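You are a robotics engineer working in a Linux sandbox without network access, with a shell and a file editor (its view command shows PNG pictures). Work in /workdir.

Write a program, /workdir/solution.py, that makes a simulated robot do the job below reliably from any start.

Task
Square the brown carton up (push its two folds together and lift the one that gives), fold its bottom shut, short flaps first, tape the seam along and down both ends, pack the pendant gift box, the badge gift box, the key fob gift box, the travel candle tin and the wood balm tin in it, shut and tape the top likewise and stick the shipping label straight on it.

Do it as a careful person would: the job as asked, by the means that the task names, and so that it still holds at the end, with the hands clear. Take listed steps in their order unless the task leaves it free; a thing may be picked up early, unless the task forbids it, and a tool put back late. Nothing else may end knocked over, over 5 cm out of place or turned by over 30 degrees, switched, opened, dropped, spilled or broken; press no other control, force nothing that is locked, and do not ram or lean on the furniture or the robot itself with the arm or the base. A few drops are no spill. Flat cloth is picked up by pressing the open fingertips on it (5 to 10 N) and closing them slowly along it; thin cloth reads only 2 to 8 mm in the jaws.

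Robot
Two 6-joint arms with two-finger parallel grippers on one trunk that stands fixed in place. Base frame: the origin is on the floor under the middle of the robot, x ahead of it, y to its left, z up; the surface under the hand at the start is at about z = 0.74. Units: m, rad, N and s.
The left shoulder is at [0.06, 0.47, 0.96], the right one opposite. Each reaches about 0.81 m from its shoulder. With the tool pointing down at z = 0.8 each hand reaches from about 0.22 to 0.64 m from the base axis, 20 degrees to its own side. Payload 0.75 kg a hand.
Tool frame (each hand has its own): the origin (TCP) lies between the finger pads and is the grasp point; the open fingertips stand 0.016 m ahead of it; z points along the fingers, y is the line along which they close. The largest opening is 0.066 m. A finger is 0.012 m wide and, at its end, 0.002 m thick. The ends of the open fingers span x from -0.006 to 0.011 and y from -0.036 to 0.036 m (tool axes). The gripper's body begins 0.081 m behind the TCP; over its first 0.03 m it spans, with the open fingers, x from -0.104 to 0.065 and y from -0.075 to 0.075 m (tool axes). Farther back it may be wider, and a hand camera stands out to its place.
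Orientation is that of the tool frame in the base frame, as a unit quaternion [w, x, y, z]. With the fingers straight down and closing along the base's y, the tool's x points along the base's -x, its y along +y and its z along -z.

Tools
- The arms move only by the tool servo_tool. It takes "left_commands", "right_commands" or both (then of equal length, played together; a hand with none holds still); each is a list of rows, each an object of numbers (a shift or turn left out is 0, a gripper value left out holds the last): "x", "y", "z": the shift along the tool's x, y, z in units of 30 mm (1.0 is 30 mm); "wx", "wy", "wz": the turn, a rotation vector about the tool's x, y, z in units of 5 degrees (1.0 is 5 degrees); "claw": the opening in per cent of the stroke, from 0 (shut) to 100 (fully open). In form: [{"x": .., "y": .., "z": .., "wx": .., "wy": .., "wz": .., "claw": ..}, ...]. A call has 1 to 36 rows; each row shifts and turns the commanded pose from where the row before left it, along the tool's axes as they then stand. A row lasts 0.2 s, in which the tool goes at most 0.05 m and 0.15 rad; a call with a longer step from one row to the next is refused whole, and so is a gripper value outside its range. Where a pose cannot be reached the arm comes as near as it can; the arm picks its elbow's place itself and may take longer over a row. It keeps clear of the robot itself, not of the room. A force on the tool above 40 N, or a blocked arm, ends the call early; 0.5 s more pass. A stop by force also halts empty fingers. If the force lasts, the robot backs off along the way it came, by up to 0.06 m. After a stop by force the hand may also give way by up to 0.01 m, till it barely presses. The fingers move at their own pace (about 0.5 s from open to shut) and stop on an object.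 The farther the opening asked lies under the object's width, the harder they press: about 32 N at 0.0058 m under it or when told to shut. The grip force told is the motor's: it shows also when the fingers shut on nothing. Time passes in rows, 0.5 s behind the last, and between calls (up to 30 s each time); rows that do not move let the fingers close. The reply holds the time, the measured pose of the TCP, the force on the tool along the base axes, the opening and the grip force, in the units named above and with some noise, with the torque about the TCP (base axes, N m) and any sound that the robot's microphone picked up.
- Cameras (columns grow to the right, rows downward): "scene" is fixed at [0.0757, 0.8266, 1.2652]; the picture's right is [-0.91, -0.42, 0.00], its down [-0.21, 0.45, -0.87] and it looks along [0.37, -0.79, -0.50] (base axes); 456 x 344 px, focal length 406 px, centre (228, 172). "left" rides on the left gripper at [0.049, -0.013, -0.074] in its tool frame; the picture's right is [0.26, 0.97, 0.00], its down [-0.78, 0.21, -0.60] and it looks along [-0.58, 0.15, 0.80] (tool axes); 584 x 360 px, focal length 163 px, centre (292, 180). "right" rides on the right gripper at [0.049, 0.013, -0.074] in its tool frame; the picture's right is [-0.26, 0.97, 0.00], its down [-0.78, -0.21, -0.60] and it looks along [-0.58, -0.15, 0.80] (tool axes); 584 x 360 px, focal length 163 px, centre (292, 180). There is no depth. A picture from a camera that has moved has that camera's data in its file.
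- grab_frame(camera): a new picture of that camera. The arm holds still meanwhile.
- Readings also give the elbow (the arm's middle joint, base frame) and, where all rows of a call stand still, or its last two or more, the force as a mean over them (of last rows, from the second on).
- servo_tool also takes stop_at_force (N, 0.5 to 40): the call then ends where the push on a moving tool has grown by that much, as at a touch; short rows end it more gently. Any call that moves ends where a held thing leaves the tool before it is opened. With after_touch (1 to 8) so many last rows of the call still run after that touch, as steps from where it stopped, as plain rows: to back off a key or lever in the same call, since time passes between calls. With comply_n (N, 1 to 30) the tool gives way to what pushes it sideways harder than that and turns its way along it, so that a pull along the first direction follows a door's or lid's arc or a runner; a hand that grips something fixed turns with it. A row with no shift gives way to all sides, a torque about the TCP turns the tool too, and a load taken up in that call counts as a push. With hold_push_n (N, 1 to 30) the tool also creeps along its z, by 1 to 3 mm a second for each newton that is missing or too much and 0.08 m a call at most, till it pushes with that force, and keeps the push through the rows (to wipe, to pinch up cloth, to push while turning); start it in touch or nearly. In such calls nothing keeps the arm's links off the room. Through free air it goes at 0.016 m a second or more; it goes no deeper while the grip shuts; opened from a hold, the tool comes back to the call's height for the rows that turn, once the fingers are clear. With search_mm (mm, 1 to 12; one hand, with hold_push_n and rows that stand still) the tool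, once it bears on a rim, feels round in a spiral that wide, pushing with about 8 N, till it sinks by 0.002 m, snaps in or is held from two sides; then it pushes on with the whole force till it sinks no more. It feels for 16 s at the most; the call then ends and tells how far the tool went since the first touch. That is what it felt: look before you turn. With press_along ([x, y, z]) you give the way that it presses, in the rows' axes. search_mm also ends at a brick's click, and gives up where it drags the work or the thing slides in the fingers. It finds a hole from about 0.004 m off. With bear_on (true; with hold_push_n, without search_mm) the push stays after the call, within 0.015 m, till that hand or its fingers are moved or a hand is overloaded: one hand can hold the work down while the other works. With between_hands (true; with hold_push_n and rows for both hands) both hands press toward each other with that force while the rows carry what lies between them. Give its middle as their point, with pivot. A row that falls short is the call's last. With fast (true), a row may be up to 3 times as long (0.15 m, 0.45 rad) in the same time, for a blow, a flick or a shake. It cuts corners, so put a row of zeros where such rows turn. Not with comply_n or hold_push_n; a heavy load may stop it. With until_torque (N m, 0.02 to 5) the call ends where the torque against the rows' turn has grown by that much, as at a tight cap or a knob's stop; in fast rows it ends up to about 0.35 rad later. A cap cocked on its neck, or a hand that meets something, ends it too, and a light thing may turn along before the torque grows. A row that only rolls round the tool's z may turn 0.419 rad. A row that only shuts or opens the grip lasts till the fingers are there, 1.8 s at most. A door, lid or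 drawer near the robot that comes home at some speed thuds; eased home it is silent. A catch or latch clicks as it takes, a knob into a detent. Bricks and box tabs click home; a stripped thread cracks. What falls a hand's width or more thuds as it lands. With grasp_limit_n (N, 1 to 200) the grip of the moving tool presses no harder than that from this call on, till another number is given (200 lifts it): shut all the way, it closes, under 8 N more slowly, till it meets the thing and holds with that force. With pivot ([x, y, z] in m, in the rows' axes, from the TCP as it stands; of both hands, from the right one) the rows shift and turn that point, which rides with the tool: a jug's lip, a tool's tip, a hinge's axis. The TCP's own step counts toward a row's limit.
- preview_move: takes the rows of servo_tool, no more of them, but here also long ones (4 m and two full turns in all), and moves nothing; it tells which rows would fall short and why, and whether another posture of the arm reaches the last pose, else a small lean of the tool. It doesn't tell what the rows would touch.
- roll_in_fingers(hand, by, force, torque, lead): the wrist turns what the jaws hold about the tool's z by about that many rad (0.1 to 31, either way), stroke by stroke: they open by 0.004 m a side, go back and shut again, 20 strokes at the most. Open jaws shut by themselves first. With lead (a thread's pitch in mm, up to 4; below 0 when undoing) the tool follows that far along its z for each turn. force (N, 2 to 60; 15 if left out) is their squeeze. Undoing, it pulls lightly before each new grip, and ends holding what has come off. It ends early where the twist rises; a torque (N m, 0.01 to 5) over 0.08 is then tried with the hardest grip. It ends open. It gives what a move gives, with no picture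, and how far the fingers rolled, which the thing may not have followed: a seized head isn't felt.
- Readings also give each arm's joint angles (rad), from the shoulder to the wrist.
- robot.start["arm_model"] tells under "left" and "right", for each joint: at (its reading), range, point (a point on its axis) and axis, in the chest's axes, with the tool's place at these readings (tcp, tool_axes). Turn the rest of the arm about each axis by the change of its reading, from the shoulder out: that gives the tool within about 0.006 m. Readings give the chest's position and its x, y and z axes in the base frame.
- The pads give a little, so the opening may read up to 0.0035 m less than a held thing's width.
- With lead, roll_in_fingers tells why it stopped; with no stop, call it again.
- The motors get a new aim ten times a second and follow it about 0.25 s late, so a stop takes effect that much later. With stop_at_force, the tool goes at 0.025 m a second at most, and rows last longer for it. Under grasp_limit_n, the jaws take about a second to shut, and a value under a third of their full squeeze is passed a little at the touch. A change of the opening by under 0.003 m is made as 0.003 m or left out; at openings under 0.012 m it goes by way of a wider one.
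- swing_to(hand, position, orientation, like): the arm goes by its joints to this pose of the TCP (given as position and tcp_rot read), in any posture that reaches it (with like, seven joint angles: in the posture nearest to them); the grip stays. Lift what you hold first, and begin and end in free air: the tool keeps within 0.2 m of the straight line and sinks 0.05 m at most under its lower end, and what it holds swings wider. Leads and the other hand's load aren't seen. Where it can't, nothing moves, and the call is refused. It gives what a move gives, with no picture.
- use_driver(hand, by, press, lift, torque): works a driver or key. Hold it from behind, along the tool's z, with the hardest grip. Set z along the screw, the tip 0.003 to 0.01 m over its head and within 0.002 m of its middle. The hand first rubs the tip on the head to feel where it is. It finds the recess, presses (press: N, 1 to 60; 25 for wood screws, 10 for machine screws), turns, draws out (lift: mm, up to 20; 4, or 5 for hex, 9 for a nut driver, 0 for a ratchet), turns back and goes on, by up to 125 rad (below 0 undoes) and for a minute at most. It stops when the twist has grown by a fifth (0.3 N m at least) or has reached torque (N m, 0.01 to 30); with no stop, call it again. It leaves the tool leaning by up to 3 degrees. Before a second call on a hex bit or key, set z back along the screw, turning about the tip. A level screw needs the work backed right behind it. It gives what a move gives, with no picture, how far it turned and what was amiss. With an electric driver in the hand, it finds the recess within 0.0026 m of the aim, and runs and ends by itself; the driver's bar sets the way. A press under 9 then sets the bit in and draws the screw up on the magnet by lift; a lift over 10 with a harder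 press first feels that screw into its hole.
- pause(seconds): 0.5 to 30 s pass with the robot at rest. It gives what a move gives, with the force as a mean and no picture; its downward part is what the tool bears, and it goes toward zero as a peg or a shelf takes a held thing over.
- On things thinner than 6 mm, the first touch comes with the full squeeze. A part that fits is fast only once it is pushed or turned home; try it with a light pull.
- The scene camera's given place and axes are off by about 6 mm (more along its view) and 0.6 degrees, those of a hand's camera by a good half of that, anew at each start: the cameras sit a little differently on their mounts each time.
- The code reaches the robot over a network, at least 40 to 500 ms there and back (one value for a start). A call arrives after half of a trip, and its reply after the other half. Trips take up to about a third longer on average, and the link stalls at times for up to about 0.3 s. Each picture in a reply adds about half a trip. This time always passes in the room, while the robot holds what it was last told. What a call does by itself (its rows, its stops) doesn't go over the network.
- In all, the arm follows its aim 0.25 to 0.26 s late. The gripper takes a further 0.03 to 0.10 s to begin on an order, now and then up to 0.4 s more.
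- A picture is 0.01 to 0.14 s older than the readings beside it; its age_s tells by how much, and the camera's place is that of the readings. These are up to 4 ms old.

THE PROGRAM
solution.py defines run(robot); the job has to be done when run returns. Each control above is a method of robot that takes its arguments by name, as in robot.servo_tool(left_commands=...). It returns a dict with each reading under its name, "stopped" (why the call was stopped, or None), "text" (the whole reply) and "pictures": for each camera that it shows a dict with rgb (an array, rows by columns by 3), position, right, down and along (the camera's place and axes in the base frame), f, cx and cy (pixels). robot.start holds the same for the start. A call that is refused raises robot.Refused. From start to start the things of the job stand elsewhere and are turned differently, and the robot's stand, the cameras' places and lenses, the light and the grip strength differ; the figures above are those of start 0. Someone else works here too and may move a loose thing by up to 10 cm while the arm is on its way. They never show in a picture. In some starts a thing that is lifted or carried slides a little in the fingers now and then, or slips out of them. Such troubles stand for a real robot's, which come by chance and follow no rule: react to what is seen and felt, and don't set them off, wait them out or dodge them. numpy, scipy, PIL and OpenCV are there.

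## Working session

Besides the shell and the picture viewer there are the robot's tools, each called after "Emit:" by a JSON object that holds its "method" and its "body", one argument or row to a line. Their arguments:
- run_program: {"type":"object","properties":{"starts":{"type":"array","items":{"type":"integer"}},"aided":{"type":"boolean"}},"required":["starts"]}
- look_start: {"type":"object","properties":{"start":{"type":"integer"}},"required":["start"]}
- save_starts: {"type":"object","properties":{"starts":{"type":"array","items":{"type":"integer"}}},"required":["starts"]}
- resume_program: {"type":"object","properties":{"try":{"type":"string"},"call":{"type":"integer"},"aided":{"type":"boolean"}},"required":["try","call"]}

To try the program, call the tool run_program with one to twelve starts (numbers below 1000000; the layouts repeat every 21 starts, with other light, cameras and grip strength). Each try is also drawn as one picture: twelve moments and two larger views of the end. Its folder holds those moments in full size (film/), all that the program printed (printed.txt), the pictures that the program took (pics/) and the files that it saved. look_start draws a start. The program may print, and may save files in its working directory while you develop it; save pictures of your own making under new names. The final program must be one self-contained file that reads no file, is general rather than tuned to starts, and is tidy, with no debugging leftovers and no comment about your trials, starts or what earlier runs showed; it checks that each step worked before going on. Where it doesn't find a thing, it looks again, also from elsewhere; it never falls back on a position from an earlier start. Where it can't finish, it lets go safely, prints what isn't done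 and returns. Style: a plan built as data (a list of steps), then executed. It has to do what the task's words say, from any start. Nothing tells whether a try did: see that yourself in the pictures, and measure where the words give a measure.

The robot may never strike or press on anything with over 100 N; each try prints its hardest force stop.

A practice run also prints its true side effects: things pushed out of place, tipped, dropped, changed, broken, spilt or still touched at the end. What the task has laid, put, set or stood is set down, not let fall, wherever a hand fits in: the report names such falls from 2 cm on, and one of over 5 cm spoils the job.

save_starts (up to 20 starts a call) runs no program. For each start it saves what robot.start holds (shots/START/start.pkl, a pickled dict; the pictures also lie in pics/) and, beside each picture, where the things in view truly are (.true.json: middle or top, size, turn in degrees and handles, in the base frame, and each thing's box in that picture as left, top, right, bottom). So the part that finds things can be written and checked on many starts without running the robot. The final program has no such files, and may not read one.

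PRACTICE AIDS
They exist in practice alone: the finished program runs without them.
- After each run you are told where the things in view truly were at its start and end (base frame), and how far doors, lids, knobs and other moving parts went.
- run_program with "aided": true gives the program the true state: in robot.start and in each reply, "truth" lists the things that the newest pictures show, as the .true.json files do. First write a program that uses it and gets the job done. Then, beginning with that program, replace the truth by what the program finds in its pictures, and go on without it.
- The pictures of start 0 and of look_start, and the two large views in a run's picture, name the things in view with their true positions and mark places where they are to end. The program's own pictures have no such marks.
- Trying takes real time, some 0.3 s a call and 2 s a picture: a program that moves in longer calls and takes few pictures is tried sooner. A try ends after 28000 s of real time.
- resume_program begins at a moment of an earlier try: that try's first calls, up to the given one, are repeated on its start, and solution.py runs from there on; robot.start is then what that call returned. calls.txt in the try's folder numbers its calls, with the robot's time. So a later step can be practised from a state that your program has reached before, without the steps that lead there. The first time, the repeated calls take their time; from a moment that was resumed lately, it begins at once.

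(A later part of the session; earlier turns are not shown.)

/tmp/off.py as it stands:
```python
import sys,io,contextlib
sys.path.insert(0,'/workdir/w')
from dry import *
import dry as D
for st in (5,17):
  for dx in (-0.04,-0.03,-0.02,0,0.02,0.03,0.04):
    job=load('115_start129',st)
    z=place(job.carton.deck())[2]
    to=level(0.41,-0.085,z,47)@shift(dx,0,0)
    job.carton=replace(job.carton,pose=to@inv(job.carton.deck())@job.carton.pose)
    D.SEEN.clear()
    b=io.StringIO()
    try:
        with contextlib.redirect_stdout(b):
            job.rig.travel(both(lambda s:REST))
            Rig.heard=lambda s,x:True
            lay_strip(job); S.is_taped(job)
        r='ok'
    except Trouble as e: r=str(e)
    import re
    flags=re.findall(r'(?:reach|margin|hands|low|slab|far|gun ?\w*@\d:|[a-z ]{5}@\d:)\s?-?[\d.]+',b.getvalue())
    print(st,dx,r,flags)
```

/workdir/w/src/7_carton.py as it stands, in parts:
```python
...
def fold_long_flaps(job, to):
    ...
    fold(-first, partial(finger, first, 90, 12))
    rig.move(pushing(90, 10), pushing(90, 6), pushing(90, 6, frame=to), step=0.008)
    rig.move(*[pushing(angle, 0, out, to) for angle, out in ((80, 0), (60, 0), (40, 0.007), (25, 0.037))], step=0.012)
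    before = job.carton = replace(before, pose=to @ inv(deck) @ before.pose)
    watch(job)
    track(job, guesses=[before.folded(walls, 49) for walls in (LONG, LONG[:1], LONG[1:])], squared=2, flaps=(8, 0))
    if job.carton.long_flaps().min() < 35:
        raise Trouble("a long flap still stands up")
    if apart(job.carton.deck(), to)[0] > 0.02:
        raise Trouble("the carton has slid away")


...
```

```bash
cd /workdir; sed -i 's/Rig.heard=lambda s,x:True/Rig.heard=lambda s,x:True; S.see_gun=lambda j:True; Rig.miss=lambda s,h:np.zeros(3)/' /tmp/off.py; timeout 570 python3 /tmp/off.py </dev/null 2>&1 | cut -c1-420
```

```text
5 -0.04 ok ['gun@2:0', 'gun r@0:6', 'gun@2:0', 'gun r@0:6', 'gun@0:-15', 'gun r@0:6', 'gun@2:-15', 'gun@2:-15', 'gun@0:-15', 'gun r@0:6', 'gun@2:3', 'gun r@0:7', 'gun@2:3']
Traceback (most recent call last):
  File "/tmp/off.py", line 17, in <module>
    lay_strip(job); S.is_taped(job)
                    ~~~~~~~~~~^^^^^
  File "/workdir/w/dry.py", line 67, in <lambda>
    Thing.shows=lambda *a:True;S.lab=S.item=S.st=S.truth=S.gun=S.see_gun=S.checkpoint=lambda *a,**k:None;S.is_taped0=S.is_taped;S.is_taped=lambda job:(TRY(S.is_taped0,job),True)[1];S.track=lambda job,*a,guesses=None,**k:(setattr(job,"carton",(guesses or [job.carton])[0]),[])[1]
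                                                                                                                                                       ~~~^^^^^^^^^^^^^^^^^
  File "/workdir/w/dry.py", line 9, in TRY
    try: f(*a)
         ~^^^^
  File "/workdir/w/dry.py", line 67, in <lambda>
    Thing.shows=lambda *a:True;S.lab=S.item=S.st=S.truth=S.gun=S.see_gun=S.checkpoint=lambda *a,**k:None;S.is_taped0=S.is_taped;S.is_taped=lambda job:(TRY(S.is_taped0,job),True)[1];S.track=lambda job,*a,guesses=None,**k:(setattr(job,"carton",(guesses or [job.carton])[0]),[])[1]
                                                                                                                                                       ~~~^^^^^^^^^^^^^^^^^
  File "/workdir/w/dry.py", line 9, in TRY
    try: f(*a)
         ~^^^^
  File "/workdir/w/dry.py", line 67, in <lambda>
    Thing.shows=lambda *a:True;S.lab=S.item=S.st=S.truth=S.gun=S.see_gun=S.checkpoint=lambda *a,**k:None;S.is_taped0=S.is_taped;S.is_taped=lambda job:(TRY(S.is_taped0,job),True)[1];S.track=lambda job,*a,guesses=None,**k:(setattr(job,"carton",(guesses or [job.carton])[0]),[])[1]
                                                                                                                                                       ~~~^^^^^^^^^^^^^^^^^
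  File "/workdir/w/dry.py", line 9, in TRY
    try: f(*a)
         ~^^^^
  File "/workdir/w/dry.py", line 67, in <lambda>
    Thing.shows=lambda *a:True;S.lab=S.item=S.st=S.truth=S.gun=S.see_gun=S.checkpoint=lambda *a,**k:None;S.is_taped0=S.is_taped;S.is_taped=lambda job:(TRY(S.is_taped0,job),True)[1];S.track=lambda job,*a,guesses=None,**k:(setattr(job,"carton",(guesses or [job.carton])[0]),[])[1]
                                                                                                                                                       ~~~^^^^^^^^^^^^^^^^^
  File "/workdir/w/dry.py", line 9, in TRY
    try: f(*a)
         ~^^^^
  File "/workdir/w/dry.py", line 67, in <lambda>
    Thing.shows=lambda *a:True;S.lab=S.item=S.st=S.truth=S.gun=S.see_gun=S.checkpoint=lambda *a,**k:None;S.is_taped0=S.is_taped;S.is_taped=lambda job:(TRY(S.is_taped0,job),True)[1];S.track=lambda job,*a,guesses=None,**k:(setattr(job,"carton",(guesses or [job.carton])[0]),[])[1]
                                                                                                                                                       ~~~^^^^^^^^^^^^^^^^^
  File "/workdir/w/dry.py", line 9, in TRY
    try: f(*a)
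         ~^^^^
  File "/workdir/w/dry.py", line 67, in <lambda>
    Thing.shows=lambda *a:True;S.lab=S.item=S.st=S.truth=S.gun=S.see_gun=S.checkpoint=lambda *a,**k:None;S.is_taped0=S.is_taped;S.is_taped=lambda job:(TRY(S.is_taped0,job),True)[1];S.track=lambda job,*a,guesses=None,**k:(setattr(job,"carton",(guesses or [job.carton])[0]),[])[1]
                                                                                                                                                       ~~~^^^^^^^^^^^^^^^^^
  File "/workdir/w/dry.py", line 9, in TRY
    try: f(*a)
         ~^^^^
  File "/workdir/w/dry.py", line 67, in <lambda>
    Thing.shows=lambda *a:True;S.lab=S.item=S.st=S.truth=S.gun=S.see_gun=S.checkpoint=lambda *a,**k:None;S.is_taped0=S.is_taped;S.is_taped=lambda job:(TRY(S.is_taped0,job),True)[1];S.track=lambda job,*a,guesses=None,**k:(setattr(job,"carton",(guesses or [job.carton])[0]),[])[1]
                                                                                                                                                       ~~~^^^^^^^^^^^^^^^^^
  File "/workdir/w/dry.py", line 9, in TRY
    try: f(*a)
         ~^^^^
  File "/workdir/w/dry.py", line 67, in <lambda>
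    Thing.shows=lambda *a:True;S.lab=S.item=S.st=S.truth=S.gun=S.see_gun=S.checkpoint=lambda *a,**k:None;S.is_taped0=S.is_taped;S.is_taped=lambda job:(TRY(S.is_taped0,job),True)[1];S.track=lambda job,*a,guesses=None,**k:(setattr(job,"carton",(guesses or [job.carton])[0]),[])[1]
                                                                                                                                                       ~~~^^^^^^^^^^^^^^^^^
  File "/workdir/w/dry.py", line 9, in TRY
    try: f(*a)
         ~^^^^
  File "/workdir/w/dry.py", line 67, in <lambda>
    Thing.shows=lambda *a:True;S.lab=S.item=S.st=S.truth=S.gun=S.see_gun=S.checkpoint=lambda *a,**k:None;S.is_taped0=S.is_taped;S.is_taped=lambda job:(TRY(S.is_taped0,job),True)[1];S.track=lambda job,*a,guesses=None,**k:(setattr(job,"carton",(guesses or [job.carton])[0]),[])[1]
                                                                                                                                                       ~~~^^^^^^^^^^^^^^^^^
  File "/workdir/w/dry.py", line 9, in TRY
    try: f(*a)
         ~^^^^
  File "/workdir/w/dry.py", line 67, in <lambda>
    Thing.shows=lambda *a:True;S.lab=S.item=S.st=S.truth=S.gun=S.see_gun=S.checkpoint=lambda *a,**k:None;S.is_taped0=S.is_taped;S.is_taped=lambda job:(TRY(S.is_taped0,job),True)[1];S.track=lambda job,*a,guesses=None,**k:(setattr(job,"carton",(guesses or [job.carton])[0]),[])[1]
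                                                                                                                                                       ~~~^^^^^^^^^^^^^^^^^
  File "/workdir/w/dry.py", line 9, in TRY
    try: f(*a)
         ~^^^^
  File "/workdir/w/dry.py", line 67, in <lambda>
    Thing.shows=lambda *a:True;S.lab=S.item=S.st=S.truth=S.gun=S.see_gun=S.checkpoint=lambda *a,**k:None;S.is_taped0=S.is_taped;S.is_taped=lambda job:(TRY(S.is_taped0,job),True)[1];S.track=lambda job,*a,guesses=None,**k:(setattr(job,"carton",(guesses or [job.carton])[0]),[])[1]
                                                                                                                                                       ~~~^^^^^^^^^^^^^^^^^
  File "/workdir/w/dry.py", line 9, in TRY
    try: f(*a)
         ~^^^^
  File "/workdir/w/dry.py", line 67, in <lambda>
    Thing.shows=lambda *a:True;S.lab=S.item=S.st=S.truth=S.gun=S.see_gun=S.checkpoint=lambda *a,**k:None;S.is_taped0=S.is_taped;S.is_taped=lambda job:(TRY(S.is_taped0,job),True)[1];S.track=lambda job,*a,guesses=None,**k:(setattr(job,"carton",(guesses or [job.carton])[0]),[])[1]
                                                                                                                                                       ~~~^^^^^^^^^^^^^^^^^
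  File "/workdir/w/dry.py", line 9, in TRY
    try: f(*a)
         ~^^^^
  File "/workdir/w/dry.py", line 67, in <lambda>
    Thing.shows=lambda *a:True;S.lab=S.item=S.st=S.truth=S.gun=S.see_gun=S.checkpoint=lambda *a,**k:None;S.is_taped0=S.is_taped;S.is_taped=lambda job:(TRY(S.is_taped0,job),True)[1];S.track=lambda job,*a,guesses=None,**k:(setattr(job,"carton",(guesses or [job.carton])[0]),[])[1]
                                                                                                                                                       ~~~^^^^^^^^^^^^^^^^^
  File "/workdir/w/dry.py", line 9, in TRY
    try: f(*a)
         ~^^^^
  File "/workdir/w/dry.py", line 67, in <lambda>
    Thing.shows=lambda *a:True;S.lab=S.item=S.st=S.truth=S.gun=S.see_gun=S.checkpoint=lambda *a,**k:None;S.is_taped0=S.is_taped;S.is_taped=lambda job:(TRY(S.is_taped0,job),True)[1];S.track=lambda job,*a,guesses=None,**k:(setattr(job,"carton",(guesses or [job.carton])[0]),[])[1]
                                                                                                                                                       ~~~^^^^^^^^^^^^^^^^^
  File "/workdir/w/dry.py", line 9, in TRY
    try: f(*a)
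         ~^^^^
  File "/workdir/w/dry.py", line 67, in <lambda>
    Thing.shows=lambda *a:True;S.lab=S.item=S.st=S.truth=S.gun=S.see_gun=S.checkpoint=lambda *a,**k:None;S.is_taped0=S.is_taped;S.is_taped=lambda job:(TRY(S.is_taped0,job),True)[1];S.track=lambda job,*a,guesses=None,**k:(setattr(job,"carton",(guesses or [job.carton])[0]),[])[1]
                                                                                                                                                       ~~~^^^^^^^^^^^^^^^^^
  File "/workdir/w/dry.py", line 9, in TRY
    try: f(*a)
         ~^^^^
  File "/workdir/w/dry.py", line 67, in <lambda>
    Thing.shows=lambda *a:True;S.lab=S.item=S.st=S.truth=S.gun=S.see_gun=S.checkpoint=lambda *a,**k:None;S.is_taped0=S.is_taped;S.is_taped=lambda job:(TRY(S.is_taped0,job),True)[1];S.track=lambda job,*a,guesses=None,**k:(setattr(job,"carton",(guesses or [job.carton])[0]),[])[1]
                                                                                                                                                       ~~~^^^^^^^^^^^^^^^^^
  File "/workdir/w/dry.py", line 9, in TRY
    try: f(*a)
         ~^^^^
  File "/workdir/w/dry.py", line 67, in <lambda>
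    Thing.shows=lambda *a:True;S.lab=S.item=S.st=S.truth=S.gun=S.see_gun=S.checkpoint=lambda *a,**k:None;S.is_taped0=S.is_taped;S.is_taped=lambda job:(TRY(S.is_taped0,job),True)[1];S.track=lambda job,*a,guesses=None,**k:(setattr(job,"carton",(guesses or [job.carton])[0]),[])[1]
                                                                                                                                                       ~~~^^^^^^^^^^^^^^^^^
  File "/workdir/w/dry.py", line 9, in TRY
    try: f(*a)
         ~^^^^
  File "/workdir/w/dry.py", line 67, in <lambda>
    Thing.shows=lambda *a:True;S.lab=S.item=S.st=S.truth=S.gun=S.see_gun=S.checkpoint=lambda *a,**k:None;S.is_taped0=S.is_taped;S.is_taped=lambda job:(TRY(S.is_taped0,job),True)[1];S.track=lambda job,*a,guesses=None,**k:(setattr(job,"carton",(guesses or [job.carton])[0]),[])[1]
                                                                                                                                                       ~~~^^^^^^^^^^^^^^^^^
  File "/workdir/w/dry.py", line 9, in TRY
    try: f(*a)
         ~^^^^
  File "/workdir/w/dry.py", line 67, in <lambda>
    Thing.shows=lambda *a:True;S.lab=S.item=S.st=S.truth=S.gun=S.see_gun=S.checkpoint=lambda *a,**k:None;S.is_taped0=S.is_taped;S.is_taped=lambda job:(TRY(S.is_taped0,job),True)[1];S.track=lambda job,*a,guesses=None,**k:(setattr(job,"carton",(guesses or [job.carton])[0]),[])[1]
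                                                                                                                                                       ~~~^^^^^^^^^^^^^^^^^
  File "/workdir/w/dry.py", line 9, in TRY
    try: f(*a)
         ~^^^^
  File "/workdir/w/dry.py", line 67, in <lambda>
    Thing.shows=lambda *a:True;S.lab=S.item=S.st=S.truth=S.gun=S.see_gun=S.checkpoint=lambda *a,**k:None;S.is_taped0=S.is_taped;S.is_taped=lambda job:(TRY(S.is_taped0,job),True)[1];S.track=lambda job,*a,guesses=None,**k:(setattr(job,"carton",(guesses or [job.carton])[0]),[])[1]
                                                                                                                                                       ~~~^^^^^^^^^^^^^^^^^
  File "/workdir/w/dry.py", line 9, in TRY
    try: f(*a)
         ~^^^^
  File "/workdir/w/dry.py", line 67, in <lambda>
    Thing.shows=lambda *a:True;S.lab=S.item=S.st=S.truth=S.gun=S.see_gun=S.checkpoint=lambda *a,**k:None;S.is_taped0=S.is_taped;S.is_taped=lambda job:(TRY(S.is_taped0,job),True)[1];S.track=lambda job,*a,guesses=None,**k:(setattr(job,"carton",(guesses or [job.carton])[0]),[])[1]
                                                                                                                                                       ~~~^^^^^^^^^^^^^^^^^
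  File "/workdir/w/dry.py", line 9, in TRY
    try: f(*a)
         ~^^^^
  File "/workdir/w/dry.py", line 67, in <lambda>
    Thing.shows=lambda *a:True;S.lab=S.item=S.st=S.truth=S.gun=S.see_gun=S.checkpoint=lambda *a,**k:None;S.is_taped0=S.is_taped;S.is_taped=lambda job:(TRY(S.is_taped0,job),True)[1];S.track=lambda job,*a,guesses=None,**k:(setattr(job,"carton",(guesses or [job.carton])[0]),[])[1]
                                                                                                                                                       ~~~^^^^^^^^^^^^^^^^^
  File "/workdir/w/dry.py", line 9, in TRY
    try: f(*a)
         ~^^^^
  File "/workdir/w/dry.py", line 67, in <lambda>
    Thing.shows=lambda *a:True;S.lab=S.item=S.st=S.truth=S.gun=S.see_gun=S.checkpoint=lambda *a,**k:None;S.is_taped0=S.is_taped;S.is_taped=lambda job:(TRY(S.is_taped0,job),True)[1];S.track=lambda job,*a,guesses=None,**k:(setattr(job,"carton",(guesses or [job.carton])[0]),[])[1]
                                                                                                                                                       ~~~^^^^^^^^^^^^^^^^^
  File "/workdir/w/dry.py", line 9, in TRY
    try: f(*a)
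         ~^^^^
  File "/workdir/w/dry.py", line 67, in <lambda>
    Thing.shows=lambda *a:True;S.lab=S.item=S.st=S.truth=S.gun=S.see_gun=S.checkpoint=lambda *a,**k:None;S.is_taped0=S.is_taped;S.is_taped=lambda job:(TRY(S.is_taped0,job),True)[1];S.track=lambda job,*a,guesses=None,**k:(setattr(job,"carton",(guesses or [job.carton])[0]),[])[1]
                                                                                                                                                       ~~~^^^^^^^^^^^^^^^^^
  File "/workdir/w/dry.py", line 9, in TRY
    try: f(*a)
         ~^^^^
  File "/workdir/w/dry.py", line 67, in <lambda>
    Thing.shows=lambda *a:True;S.lab=S.item=S.st=S.truth=S.gun=S.see_gun=S.checkpoint=lambda *a,**k:None;S.is_taped0=S.is_taped;S.is_taped=lambda job:(TRY(S.is_taped0,job),True)[1];S.track=lambda job,*a,guesses=None,**k:(setattr(job,"carton",(guesses or [job.carton])[0]),[])[1]
                                                                                                                                                       ~~~^^^^^^^^^^^^^^^^^
  File "/workdir/w/dry.py", line 9, in TRY
    try: f(*a)
         ~^^^^
  File "/workdir/w/dry.py", line 67, in <lambda>
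    Thing.shows=lambda *a:True;S.lab=S.item=S.st=S.truth=S.gun=S.see_gun=S.checkpoint=lambda *a,**k:None;S.is_taped0=S.is_taped;S.is_taped=lambda job:(TRY(S.is_taped0,job),True)[1];S.track=lambda job,*a,guesses=None,**k:(setattr(job,"carton",(guesses or [job.carton])[0]),[])[1]
                                                                                                                                                       ~~~^^^^^^^^^^^^^^^^^
< truncated lines 159-2850 >
....py", line 67, in <lambda>
    Thing.shows=lambda *a:True;S.lab=S.item=S.st=S.truth=S.gun=S.see_gun=S.checkpoint=lambda *a,**k:None;S.is_taped0=S.is_taped;S.is_taped=lambda job:(TRY(S.is_taped0,job),True)[1];S.track=lambda job,*a,guesses=None,**k:(setattr(job,"carton",(guesses or [job.carton])[0]),[])[1]
                                                                                                                                                       ~~~^^^^^^^^^^^^^^^^^
  File "/workdir/w/dry.py", line 9, in TRY
    try: f(*a)
         ~^^^^
  File "/workdir/w/dry.py", line 67, in <lambda>
    Thing.shows=lambda *a:True;S.lab=S.item=S.st=S.truth=S.gun=S.see_gun=S.checkpoint=lambda *a,**k:None;S.is_taped0=S.is_taped;S.is_taped=lambda job:(TRY(S.is_taped0,job),True)[1];S.track=lambda job,*a,guesses=None,**k:(setattr(job,"carton",(guesses or [job.carton])[0]),[])[1]
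                                                                                                                                                       ~~~^^^^^^^^^^^^^^^^^
  File "/workdir/w/dry.py", line 9, in TRY
    try: f(*a)
         ~^^^^
  File "/workdir/w/dry.py", line 67, in <lambda>
    Thing.shows=lambda *a:True;S.lab=S.item=S.st=S.truth=S.gun=S.see_gun=S.checkpoint=lambda *a,**k:None;S.is_taped0=S.is_taped;S.is_taped=lambda job:(TRY(S.is_taped0,job),True)[1];S.track=lambda job,*a,guesses=None,**k:(setattr(job,"carton",(guesses or [job.carton])[0]),[])[1]
                                                                                                                                                       ~~~^^^^^^^^^^^^^^^^^
  File "/workdir/w/dry.py", line 9, in TRY
    try: f(*a)
         ~^^^^
  File "/workdir/w/dry.py", line 67, in <lambda>
    Thing.shows=lambda *a:True;S.lab=S.item=S.st=S.truth=S.gun=S.see_gun=S.checkpoint=lambda *a,**k:None;S.is_taped0=S.is_taped;S.is_taped=lambda job:(TRY(S.is_taped0,job),True)[1];S.track=lambda job,*a,guesses=None,**k:(setattr(job,"carton",(guesses or [job.carton])[0]),[])[1]
                                                                                                                                                       ~~~^^^^^^^^^^^^^^^^^
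  File "/workdir/w/dry.py", line 9, in TRY
    try: f(*a)
         ~^^^^
  File "/workdir/w/dry.py", line 67, in <lambda>
    Thing.shows=lambda *a:True;S.lab=S.item=S.st=S.truth=S.gun=S.see_gun=S.checkpoint=lambda *a,**k:None;S.is_taped0=S.is_taped;S.is_taped=lambda job:(TRY(S.is_taped0,job),True)[1];S.track=lambda job,*a,guesses=None,**k:(setattr(job,"carton",(guesses or [job.carton])[0]),[])[1]
                                                                                                                                                       ~~~^^^^^^^^^^^^^^^^^
  File "/workdir/w/dry.py", line 9, in TRY
    try: f(*a)
         ~^^^^
  File "/workdir/w/dry.py", line 67, in <lambda>
    Thing.shows=lambda *a:True;S.lab=S.item=S.st=S.truth=S.gun=S.see_gun=S.checkpoint=lambda *a,**k:None;S.is_taped0=S.is_taped;S.is_taped=lambda job:(TRY(S.is_taped0,job),True)[1];S.track=lambda job,*a,guesses=None,**k:(setattr(job,"carton",(guesses or [job.carton])[0]),[])[1]
                                                                                                                                                       ~~~^^^^^^^^^^^^^^^^^
  File "/workdir/w/dry.py", line 9, in TRY
    try: f(*a)
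         ~^^^^
  File "/workdir/w/dry.py", line 67, in <lambda>
    Thing.shows=lambda *a:True;S.lab=S.item=S.st=S.truth=S.gun=S.see_gun=S.checkpoint=lambda *a,**k:None;S.is_taped0=S.is_taped;S.is_taped=lambda job:(TRY(S.is_taped0,job),True)[1];S.track=lambda job,*a,guesses=None,**k:(setattr(job,"carton",(guesses or [job.carton])[0]),[])[1]
                                                                                                                                                       ~~~^^^^^^^^^^^^^^^^^
  File "/workdir/w/dry.py", line 9, in TRY
    try: f(*a)
         ~^^^^
  File "/workdir/w/dry.py", line 67, in <lambda>
    Thing.shows=lambda *a:True;S.lab=S.item=S.st=S.truth=S.gun=S.see_gun=S.checkpoint=lambda *a,**k:None;S.is_taped0=S.is_taped;S.is_taped=lambda job:(TRY(S.is_taped0,job),True)[1];S.track=lambda job,*a,guesses=None,**k:(setattr(job,"carton",(guesses or [job.carton])[0]),[])[1]
                                                                                                                                                       ~~~^^^^^^^^^^^^^^^^^
  File "/workdir/w/dry.py", line 9, in TRY
    try: f(*a)
         ~^^^^
  File "/workdir/w/dry.py", line 67, in <lambda>
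    Thing.shows=lambda *a:True;S.lab=S.item=S.st=S.truth=S.gun=S.see_gun=S.checkpoint=lambda *a,**k:None;S.is_taped0=S.is_taped;S.is_taped=lambda job:(TRY(S.is_taped0,job),True)[1];S.track=lambda job,*a,guesses=None,**k:(setattr(job,"carton",(guesses or [job.carton])[0]),[])[1]
                                                                                                                                                       ~~~^^^^^^^^^^^^^^^^^
  File "/workdir/w/dry.py", line 9, in TRY
    try: f(*a)
         ~^^^^
  File "/workdir/w/dry.py", line 67, in <lambda>
    Thing.shows=lambda *a:True;S.lab=S.item=S.st=S.truth=S.gun=S.see_gun=S.checkpoint=lambda *a,**k:None;S.is_taped0=S.is_taped;S.is_taped=lambda job:(TRY(S.is_taped0,job),True)[1];S.track=lambda job,*a,guesses=None,**k:(setattr(job,"carton",(guesses or [job.carton])[0]),[])[1]
                                                                                                                                                       ~~~^^^^^^^^^^^^^^^^^
  File "/workdir/w/dry.py", line 9, in TRY
    try: f(*a)
         ~^^^^
  File "/workdir/w/dry.py", line 67, in <lambda>
    Thing.shows=lambda *a:True;S.lab=S.item=S.st=S.truth=S.gun=S.see_gun=S.checkpoint=lambda *a,**k:None;S.is_taped0=S.is_taped;S.is_taped=lambda job:(TRY(S.is_taped0,job),True)[1];S.track=lambda job,*a,guesses=None,**k:(setattr(job,"carton",(guesses or [job.carton])[0]),[])[1]
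                                                                                                                                                       ~~~^^^^^^^^^^^^^^^^^
  File "/workdir/w/dry.py", line 9, in TRY
    try: f(*a)
         ~^^^^
  File "/workdir/w/dry.py", line 67, in <lambda>
    Thing.shows=lambda *a:True;S.lab=S.item=S.st=S.truth=S.gun=S.see_gun=S.checkpoint=lambda *a,**k:None;S.is_taped0=S.is_taped;S.is_taped=lambda job:(TRY(S.is_taped0,job),True)[1];S.track=lambda job,*a,guesses=None,**k:(setattr(job,"carton",(guesses or [job.carton])[0]),[])[1]
                                                                                                                                                       ~~~^^^^^^^^^^^^^^^^^
  File "/workdir/w/dry.py", line 9, in TRY
    try: f(*a)
         ~^^^^
  File "/workdir/w/dry.py", line 67, in <lambda>
    Thing.shows=lambda *a:True;S.lab=S.item=S.st=S.truth=S.gun=S.see_gun=S.checkpoint=lambda *a,**k:None;S.is_taped0=S.is_taped;S.is_taped=lambda job:(TRY(S.is_taped0,job),True)[1];S.track=lambda job,*a,guesses=None,**k:(setattr(job,"carton",(guesses or [job.carton])[0]),[])[1]
                                                                                                                                                       ~~~^^^^^^^^^^^^^^^^^
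  File "/workdir/w/dry.py", line 9, in TRY
    try: f(*a)
         ~^^^^
  File "/workdir/w/dry.py", line 67, in <lambda>
    Thing.shows=lambda *a:True;S.lab=S.item=S.st=S.truth=S.gun=S.see_gun=S.checkpoint=lambda *a,**k:None;S.is_taped0=S.is_taped;S.is_taped=lambda job:(TRY(S.is_taped0,job),True)[1];S.track=lambda job,*a,guesses=None,**k:(setattr(job,"carton",(guesses or [job.carton])[0]),[])[1]
                                                                                                                                                       ~~~^^^^^^^^^^^^^^^^^
  File "/workdir/w/dry.py", line 9, in TRY
    try: f(*a)
         ~^^^^
  File "/workdir/w/dry.py", line 67, in <lambda>
    Thing.shows=lambda *a:True;S.lab=S.item=S.st=S.truth=S.gun=S.see_gun=S.checkpoint=lambda *a,**k:None;S.is_taped0=S.is_taped;S.is_taped=lambda job:(TRY(S.is_taped0,job),True)[1];S.track=lambda job,*a,guesses=None,**k:(setattr(job,"carton",(guesses or [job.carton])[0]),[])[1]
                                                                                                                                                       ~~~^^^^^^^^^^^^^^^^^
  File "/workdir/w/dry.py", line 9, in TRY
    try: f(*a)
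         ~^^^^
  File "/workdir/w/dry.py", line 67, in <lambda>
    Thing.shows=lambda *a:True;S.lab=S.item=S.st=S.truth=S.gun=S.see_gun=S.checkpoint=lambda *a,**k:None;S.is_taped0=S.is_taped;S.is_taped=lambda job:(TRY(S.is_taped0,job),True)[1];S.track=lambda job,*a,guesses=None,**k:(setattr(job,"carton",(guesses or [job.carton])[0]),[])[1]
                                                                                                                                                       ~~~^^^^^^^^^^^^^^^^^
  File "/workdir/w/dry.py", line 9, in TRY
    try: f(*a)
         ~^^^^
  File "/workdir/w/dry.py", line 67, in <lambda>
    Thing.shows=lambda *a:True;S.lab=S.item=S.st=S.truth=S.gun=S.see_gun=S.checkpoint=lambda *a,**k:None;S.is_taped0=S.is_taped;S.is_taped=lambda job:(TRY(S.is_taped0,job),True)[1];S.track=lambda job,*a,guesses=None,**k:(setattr(job,"carton",(guesses or [job.carton])[0]),[])[1]
                                                                                                                                                       ~~~^^^^^^^^^^^^^^^^^
  File "/workdir/w/dry.py", line 9, in TRY
    try: f(*a)
         ~^^^^
  File "/workdir/w/dry.py", line 67, in <lambda>
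    Thing.shows=lambda *a:True;S.lab=S.item=S.st=S.truth=S.gun=S.see_gun=S.checkpoint=lambda *a,**k:None;S.is_taped0=S.is_taped;S.is_taped=lambda job:(TRY(S.is_taped0,job),True)[1];S.track=lambda job,*a,guesses=None,**k:(setattr(job,"carton",(guesses or [job.carton])[0]),[])[1]
                                                                                                                                                       ~~~^^^^^^^^^^^^^^^^^
  File "/workdir/w/dry.py", line 9, in TRY
    try: f(*a)
         ~^^^^
  File "/workdir/w/dry.py", line 67, in <lambda>
    Thing.shows=lambda *a:True;S.lab=S.item=S.st=S.truth=S.gun=S.see_gun=S.checkpoint=lambda *a,**k:None;S.is_taped0=S.is_taped;S.is_taped=lambda job:(TRY(S.is_taped0,job),True)[1];S.track=lambda job,*a,guesses=None,**k:(setattr(job,"carton",(guesses or [job.carton])[0]),[])[1]
                                                                                                                                                       ~~~^^^^^^^^^^^^^^^^^
  File "/workdir/w/dry.py", line 9, in TRY
    try: f(*a)
         ~^^^^
  File "/workdir/w/dry.py", line 67, in <lambda>
    Thing.shows=lambda *a:True;S.lab=S.item=S.st=S.truth=S.gun=S.see_gun=S.checkpoint=lambda *a,**k:None;S.is_taped0=S.is_taped;S.is_taped=lambda job:(TRY(S.is_taped0,job),True)[1];S.track=lambda job,*a,guesses=None,**k:(setattr(job,"carton",(guesses or [job.carton])[0]),[])[1]
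                                                                                                                                                       ~~~^^^^^^^^^^^^^^^^^
  File "/workdir/w/dry.py", line 9, in TRY
    try: f(*a)
         ~^^^^
  File "/workdir/w/dry.py", line 67, in <lambda>
    Thing.shows=lambda *a:True;S.lab=S.item=S.st=S.truth=S.gun=S.see_gun=S.checkpoint=lambda *a,**k:None;S.is_taped0=S.is_taped;S.is_taped=lambda job:(TRY(S.is_taped0,job),True)[1];S.track=lambda job,*a,guesses=None,**k:(setattr(job,"carton",(guesses or [job.carton])[0]),[])[1]
                                                                                                                                                       ~~~^^^^^^^^^^^^^^^^^
  File "/workdir/w/dry.py", line 9, in TRY
    try: f(*a)
         ~^^^^
  File "/workdir/w/dry.py", line 67, in <lambda>
    Thing.shows=lambda *a:True;S.lab=S.item=S.st=S.truth=S.gun=S.see_gun=S.checkpoint=lambda *a,**k:None;S.is_taped0=S.is_taped;S.is_taped=lambda job:(TRY(S.is_taped0,job),True)[1];S.track=lambda job,*a,guesses=None,**k:(setattr(job,"carton",(guesses or [job.carton])[0]),[])[1]
                                                                                                                                                       ~~~^^^^^^^^^^^^^^^^^
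  File "/workdir/w/dry.py", line 9, in TRY
    try: f(*a)
         ~^^^^
  File "/workdir/w/dry.py", line 67, in <lambda>
    Thing.shows=lambda *a:True;S.lab=S.item=S.st=S.truth=S.gun=S.see_gun=S.checkpoint=lambda *a,**k:None;S.is_taped0=S.is_taped;S.is_taped=lambda job:(TRY(S.is_taped0,job),True)[1];S.track=lambda job,*a,guesses=None,**k:(setattr(job,"carton",(guesses or [job.carton])[0]),[])[1]
                                                                                                                                                       ~~~^^^^^^^^^^^^^^^^^
  File "/workdir/w/dry.py", line 9, in TRY
    try: f(*a)
         ~^^^^
  File "/workdir/w/dry.py", line 67, in <lambda>
    Thing.shows=lambda *a:True;S.lab=S.item=S.st=S.truth=S.gun=S.see_gun=S.checkpoint=lambda *a,**k:None;S.is_taped0=S.is_taped;S.is_taped=lambda job:(TRY(S.is_taped0,job),True)[1];S.track=lambda job,*a,guesses=None,**k:(setattr(job,"carton",(guesses or [job.carton])[0]),[])[1]
                                                                                                                                                       ~~~^^^^^^^^^^^^^^^^^
  File "/workdir/w/dry.py", line 9, in TRY
    try: f(*a)
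         ~^^^^
  File "/workdir/w/dry.py", line 67, in <lambda>
    Thing.shows=lambda *a:True;S.lab=S.item=S.st=S.truth=S.gun=S.see_gun=S.checkpoint=lambda *a,**k:None;S.is_taped0=S.is_taped;S.is_taped=lambda job:(TRY(S.is_taped0,job),True)[1];S.track=lambda job,*a,guesses=None,**k:(setattr(job,"carton",(guesses or [job.carton])[0]),[])[1]
                                                                                                                                                       ~~~^^^^^^^^^^^^^^^^^
  File "/workdir/w/dry.py", line 9, in TRY
    try: f(*a)
         ~^^^^
  File "/workdir/w/dry.py", line 67, in <lambda>
    Thing.shows=lambda *a:True;S.lab=S.item=S.st=S.truth=S.gun=S.see_gun=S.checkpoint=lambda *a,**k:None;S.is_taped0=S.is_taped;S.is_taped=lambda job:(TRY(S.is_taped0,job),True)[1];S.track=lambda job,*a,guesses=None,**k:(setattr(job,"carton",(guesses or [job.carton])[0]),[])[1]
                                                                                                                                                       ~~~^^^^^^^^^^^^^^^^^
RecursionError: maximum recursion depth exceeded
```

```bash
cd /workdir; sed -i 's/^for st in (5,17):/for st in [int(sys.argv[1])]:/; s/  for dx in (.*):/  for dx in [float(sys.argv[2])]:/' /tmp/off.py; for st in 5 17; do for dx in -0.03 0 0.03; do (timeout 300 python3 /tmp/off.py $st $dx </dev/null 2>&1 | tail -1 | cut -c1-420) & done; done; wait
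```

```text
17 0.03 ok ['gun@2:0', 'gun r@0:6', 'gun@2:0', 'gun r@0:6', 'gun@0:-15', 'gun r@0:6', 'gun@2:-15', 'slab 0.866', 'slab 0.866', 'slab 0.866', 'slab 0.866', 'gun@2:-15', 'gun@0:-15', 'gun r@0:6', 'gun@2:3', 'gun r@0:7', 'gun@2:3']
17 -0.03 ok ['gun@2:0', 'gun r@0:6', 'gun@2:0', 'gun r@0:6', 'gun@0:-15', 'gun r@0:6', 'gun@2:-15', 'slab 0.866', 'slab 0.866', 'slab 0.866', 'slab 0.866', 'gun@2:-15', 'gun@0:-15', 'gun r@0:6', 'gun@2:3', 'gun r@0:7', 'gun@2:3']
5 -0.03 ok ['gun@2:0', 'gun r@0:6', 'gun@2:0', 'gun r@0:6', 'gun@0:-15', 'gun r@0:6', 'gun@2:-15', 'gun@2:-15', 'gun@0:-15', 'gun r@0:6', 'gun@2:3', 'gun r@0:7', 'gun@2:3']
17 0.0 ok ['gun@2:0', 'gun r@0:6', 'gun@2:0', 'gun r@0:6', 'gun@0:-15', 'gun r@0:6', 'gun@2:-15', 'slab 0.866', 'slab 0.866', 'slab 0.866', 'slab 0.866', 'gun@2:-15', 'gun@0:-15', 'gun r@0:6', 'gun@2:3', 'gun r@0:7', 'gun@2:3']
5 0.0 ok ['gun@2:0', 'gun r@0:6', 'gun@2:0', 'gun r@0:6', 'gun@0:-15', 'gun r@0:6', 'gun@2:-15', 'gun@2:-15', 'gun@0:-15', 'gun r@0:6', 'gun@2:3', 'gun r@0:7', 'gun@2:3']
5 0.03 ok ['gun@2:0', 'gun r@0:6', 'gun@2:0', 'gun r@0:6', 'gun@0:-15', 'gun r@0:6', 'gun@2:-15', 'reach 0.564', 'reach 0.561', 'reach 0.561', 'reach 0.561', 'reach 0.563', 'reach 0.565', 'reach 0.562', 'reach 0.562', 'reach 0.562', 'reach 0.564', 'gun@2:-15', 'gun@0:-15', 'gun r@0:6', 'gun@2:3', 'gun r@0:7', 'gun@2:3', 'reach 0.558']
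```

```bash
cd /workdir; sed -i 's/if apart(job.carton.deck(), to)\[0\] > 0.02:/if apart(job.carton.deck(), to)[0] > 0.03:/' w/src/7_carton.py; python3 w/mk.py final; python3 /tmp/u.py; awk 'length>120' solution.py | wc -l; grep -n "print(\|open(\|truth\|pickle" solution.py; wc solution.py; cp solution.py w/final_116.py
```

```text
unused []
spot unused locals {'score'}
undefined {'within'}
0
1852:            print(f"Could not {name}: {why}.")
1861:            print("Not done:", "; ".join(name for name, *_ in PLAN[number:]))
1863:    print("The carton is packed, taped and labelled.")
 1863 10043 80608 solution.py
```

Emit:
{"method": "run_program", "body": {
  "starts": [147,148,149,150,153,159,165,168,169,170,171,180]
}}

```text
start 147: the program ran to its end; ended at 1142 s after 723 calls; force stops 0; side effects: none; picture: runs/116_start147/film.png
truly, at the start (base frame, m): brown carton middle [0.369, 0.123, 0.742], turned -97.0 degrees; pendant gift box middle [0.305, 0.301, 0.753], turned -88.0 degrees; brown carton inside top [0.325, 0.128, 0.818], turned -97.0 degrees; badge gift box middle [0.337, 0.39, 0.756], turned -115.0 degrees; key fob gift box middle [0.374, 0.298, 0.751], turned -90.0 degrees; travel candle tin middle [0.453, 0.42, 0.759], turned -74.0 degrees; wood balm tin middle [0.322, -0.409, 0.752], turned -76.0 degrees; shipping label middle [0.559, 0.384, 0.815], turned -76.0 degrees; brown carton back bottom flap middle [0.262, -0.015, 0.751], turned to 0.0 degrees (shut 90.0, open 0.0); brown carton back wall middle [0.35, -0.026, 0.751], turned to 178.0 degrees (shut 90.0, open 0.0); brown carton back top flap middle [0.439, -0.037, 0.751], turned to 0.0 degrees (shut 90.0, open 0.0); brown carton front bottom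 flap middle [0.281, 0.133, 0.742], turned to 0.0 degrees (shut 90.0, open 0.0); brown carton left bottom flap middle [0.289, 0.168, 0.748], turned to 0.0 degrees (shut 90.0, open 0.0); brown carton left wall middle [0.373, 0.157, 0.748], turned to 2.0 degrees (shut 90.0, open 0.0); brown carton front top flap middle [0.457, 0.112, 0.742], turned to 0.0 degrees (shut 90.0, open 0.0); label feeder middle [0.584, 0.39, 0.777], turned -76.0 degrees
truly, at the end (base frame, m): brown carton middle [0.468, -0.021, 0.792], turned -43.0 degrees; shipping label middle [0.44, -0.059, 0.845], turned -134.0 degrees; red tape gun middle [0.462, -0.282, 0.769], turned 7.0 degrees; label feeder middle [0.584, 0.39, 0.777], turned -76.0 degrees; brown carton back wall middle [0.367, -0.137, 0.792], turned to 92.5 degrees (shut 90.0, open 0.0); brown carton back top flap middle [0.393, -0.11, 0.843], turned to 90.3 degrees (shut 90.0, open 0.0); brown carton right top flap middle [0.47, -0.131, 0.834], turned to 97.3 degrees (shut 90.0, open 0.0); brown carton right wall middle [0.499, -0.156, 0.792], turned to 87.5 degrees (shut 90.0, open 0.0); brown carton front top flap middle [0.442, -0.049, 0.843], turned to 90.5 degrees (shut 90.0, open 0.0); brown carton left top flap middle [0.365, -0.028, 0.834], turned to 98.0 degrees (shut 90.0, open 0.0)
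truly, parts that move: brown carton back bottom flap turns from 90 (shut) to 0 (open) degrees: 0 at the start, 0 to 90.5 on the way, 90 at the end; brown carton back wall turns from 90 (shut) to 0 (open) degrees: 178 at the start, 45 to 178 on the way, 92.5 at the end; brown carton back top flap turns from 90 (shut) to 0 (open) degrees: 0 at the start, -80.8 to 90.5 on the way, 90.3 at the end; brown carton front bottom flap turns from 90 (shut) to 0 (open) degrees: 0 at the start, 0 to 90.5 on the way, 90 at the end; brown carton left bottom flap turns from 90 (shut) to 0 (open) degrees: 0 at the start, 0 to 172 on the way, 94.3 at the end; brown carton left wall turns from 90 (shut) to 0 (open) degrees: 2 at the start, 2 to 135 on the way, 87.5 at the end; brown carton front top flap turns from 90 (shut) to 0 (open) degrees: 0 at the start, -76.1 to 90.5 on the way, 90.5 at the end; brown carton left top flap turns from 90 (shut) to 0 (open) degrees: 0 at the start, 0 to 172 on the way, 98 at the end
The carton is packed, taped and labelled.

start 148: the program ran to its end; ended at 1107 s after 715 calls; force stops 0; side effects: none; picture: runs/116_start148/film.png
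truly, at the start (base frame, m): brown carton middle [0.396, 0.104, 0.742], turned -77.0 degrees; pendant gift box middle [0.313, 0.293, 0.753], turned -87.0 degrees; brown carton inside top [0.353, 0.094, 0.818], turned -77.0 degrees; badge gift box middle [0.294, 0.399, 0.756], turned -114.0 degrees; key fob gift box middle [0.428, 0.289, 0.751], turned -84.0 degrees; travel candle tin middle [0.387, 0.386, 0.759], turned -90.0 degrees; wood balm tin middle [0.414, -0.441, 0.752], turned -93.0 degrees; shipping label middle [0.516, 0.389, 0.815], turned -98.0 degrees; brown carton back bottom flap middle [0.345, -0.062, 0.751], turned to 0.0 degrees (shut 90.0, open 0.0); brown carton back wall middle [0.431, -0.041, 0.751], turned to 178.0 degrees (shut 90.0, open 0.0); label feeder middle [0.542, 0.386, 0.777], turned -98.0 degrees; brown carton front bottom flap middle [0.31, 0.084, 0.742], turned to 0.0 degrees (shut 90.0, open 0.0); brown carton left bottom flap middle [0.306, 0.119, 0.748], turned to 0.0 degrees (shut 90.0, open 0.0); brown carton back top flap middle [0.518, -0.021, 0.751], turned to 0.0 degrees (shut 90.0, open 0.0); brown carton left wall middle [0.388, 0.139, 0.748], turned to 2.0 degrees (shut 90.0, open 0.0); brown carton front top flap middle [0.483, 0.125, 0.742], turned to 0.0 degrees (shut 90.0, open 0.0)
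truly, at the end (base frame, m): brown carton middle [0.456, -0.028, 0.792], turned -43.0 degrees; shipping label middle [0.428, -0.064, 0.845], turned -132.0 degrees; red tape gun middle [0.448, -0.274, 0.769], turned 6.0 degrees; label feeder middle [0.542, 0.386, 0.777], turned -98.0 degrees; brown carton back top flap middle [0.381, -0.116, 0.843], turned to 90.3 degrees (shut 90.0, open 0.0); brown carton back wall middle [0.355, -0.144, 0.792], turned to 92.4 degrees (shut 90.0, open 0.0); brown carton right wall middle [0.487, -0.162, 0.792], turned to 87.6 degrees (shut 90.0, open 0.0); brown carton front top flap middle [0.429, -0.056, 0.843], turned to 90.5 degrees (shut 90.0, open 0.0); brown carton left top flap middle [0.352, -0.034, 0.834], turned to 97.9 degrees (shut 90.0, open 0.0)
truly, parts that move: brown carton back bottom flap turns from 90 (shut) to 0 (open) degrees: 0 at the start, 0 to 90.5 on the way, 90.3 at the end; brown carton back wall turns from 90 (shut) to 0 (open) degrees: 178 at the start, 45 to 178 on the way, 92.4 at the end; brown carton front bottom flap turns from 90 (shut) to 0 (open) degrees: 0 at the start, 0 to 90.5 on the way, 90.2 at the end; brown carton left bottom flap turns from 90 (shut) to 0 (open) degrees: 0 at the start, 0 to 172 on the way, 92.8 at the end; brown carton back top flap turns from 90 (shut) to 0 (open) degrees: 0 at the start, -78.9 to 90.5 on the way, 90.3 at the end; brown carton left wall turns from 90 (shut) to 0 (open) degrees: 2 at the start, 2 to 135 on the way, 87.6 at the end; brown carton front top flap turns from 90 (shut) to 0 (open) degrees: 0 at the start, -78.3 to 90.5 on the way, 90.5 at the end; brown carton left top flap turns from 90 (shut) to 0 (open) degrees: 0 at the start, 0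 to 172 on the way, 97.9 at the end
The carton is packed, taped and labelled.

start 149: the program ran to its end; ended at 1210 s after 708 calls; force stops 0; side effects: none; picture: runs/116_start149/film.png
truly, at the start (base frame, m): brown carton middle [0.48, 0.103, 0.742], turned -115.0 degrees; pendant gift box middle [0.355, 0.309, 0.753], turned -100.0 degrees; brown carton inside top [0.44, 0.122, 0.818], turned -115.0 degrees; badge gift box middle [0.441, 0.414, 0.756], turned -115.0 degrees; key fob gift box middle [0.484, 0.3, 0.751], turned -106.0 degrees; travel candle tin middle [0.577, 0.385, 0.759], turned -77.0 degrees; wood balm tin middle [0.595, -0.412, 0.752], turned -123.0 degrees; shipping label middle [0.675, 0.254, 0.815], turned -87.0 degrees; brown carton left bottom flap middle [0.419, 0.171, 0.748], turned to 0.0 degrees (shut 90.0, open 0.0); brown carton back bottom flap middle [0.336, 0.005, 0.751], turned to 0.0 degrees (shut 90.0, open 0.0); brown carton right bottom flap middle [0.324, -0.028, 0.744], turned to -0.0 degrees (shut 90.0, open 0.0); brown carton front bottom flap middle [0.4, 0.141, 0.742], turned to 0.0 degrees (shut 90.0, open 0.0); brown carton back wall middle [0.416, -0.033, 0.751], turned to 178.0 degrees (shut 90.0, open 0.0); brown carton left wall middle [0.496, 0.135, 0.748], turned to 2.0 degrees (shut 90.0, open 0.0); brown carton back top flap middle [0.496, -0.071, 0.751], turned to 0.0 degrees (shut 90.0, open 0.0); brown carton left top flap middle [0.572, 0.098, 0.748], turned to 0.0 degrees (shut 90.0, open 0.0)
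truly, at the end (base frame, m): brown carton middle [0.455, -0.033, 0.792], turned -43.0 degrees; shipping label middle [0.427, -0.069, 0.845], turned -133.0 degrees; red tape gun middle [0.501, -0.278, 0.769], turned 6.0 degrees; brown carton back top flap middle [0.38, -0.122, 0.843], turned to 90.3 degrees (shut 90.0, open 0.0); brown carton back wall middle [0.354, -0.149, 0.792], turned to 92.4 degrees (shut 90.0, open 0.0); brown carton right wall middle [0.486, -0.168, 0.792], turned to 87.6 degrees (shut 90.0, open 0.0); brown carton front top flap middle [0.429, -0.061, 0.843], turned to 90.5 degrees (shut 90.0, open 0.0); brown carton left top flap middle [0.351, -0.04, 0.834], turned to 97.9 degrees (shut 90.0, open 0.0)
truly, parts that move: brown carton left bottom flap turns from 90 (shut) to 0 (open) degrees: 0 at the start, 0 to 172 on the way, 93.5 at the end; brown carton back bottom flap turns from 90 (shut) to 0 (open) degrees: 0 at the start, 0 to 90.5 on the way, 90.2 at the end; brown carton right bottom flap turns from 90 (shut) to 0 (open) degrees: -0 at the start, -0 to 172 on the way, 92.8 at the end; brown carton front bottom flap turns from 90 (shut) to 0 (open) degrees: 0 at the start, 0 to 90.5 on the way, 90.2 at the end; brown carton back wall turns from 90 (shut) to 0 (open) degrees: 178 at the start, 45 to 178 on the way, 92.4 at the end; brown carton left wall turns from 90 (shut) to 0 (open) degrees: 2 at the start, 2 to 135 on the way, 87.6 at the end; brown carton back top flap turns from 90 (shut) to 0 (open) degrees: 0 at the start, -79.3 to 90.5 on the way, 90.3 at the end; brown carton left top flap turns from 90 (shut) to 0 (open) degrees: 0 at the start, 0 to 172 on the way, 97.9 at the end
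The carton is packed, taped and labelled.

start 150: the program ran to its end; ended at 1296 s after 700 calls; force stops 1, the hardest at 40 N; side effects: none; picture: runs/116_start150/film.png
truly, at the start (base frame, m): brown carton middle [0.391, 0.121, 0.742], turned -74.0 degrees; pendant gift box middle [0.346, 0.309, 0.753], turned -72.0 degrees; brown carton inside top [0.349, 0.109, 0.818], turned -74.0 degrees; badge gift box middle [0.292, 0.403, 0.756], turned -103.0 degrees; key fob gift box middle [0.441, 0.336, 0.751], turned -98.0 degrees; travel candle tin middle [0.418, 0.423, 0.759], turned -100.0 degrees; wood balm tin middle [0.551, -0.4, 0.752], turned -93.0 degrees; shipping label middle [0.555, 0.34, 0.815], turned -60.0 degrees; brown carton back bottom flap middle [0.348, -0.047, 0.751], turned to 0.0 degrees (shut 90.0, open 0.0); label feeder middle [0.577, 0.353, 0.777], turned -60.0 degrees; brown carton front bottom flap middle [0.306, 0.097, 0.742], turned to 0.0 degrees (shut 90.0, open 0.0); brown carton back wall middle [0.433, -0.023, 0.751], turned to 178.0 degrees (shut 90.0, open 0.0); brown carton left bottom flap middle [0.3, 0.131, 0.748], turned to 0.0 degrees (shut 90.0, open 0.0); brown carton left top flap middle [0.463, 0.179, 0.748], turned to 0.0 degrees (shut 90.0, open 0.0); brown carton left wall middle [0.382, 0.155, 0.748], turned to 2.0 degrees (shut 90.0, open 0.0); brown carton back top flap middle [0.518, 0.002, 0.751], turned to 0.0 degrees (shut 90.0, open 0.0)
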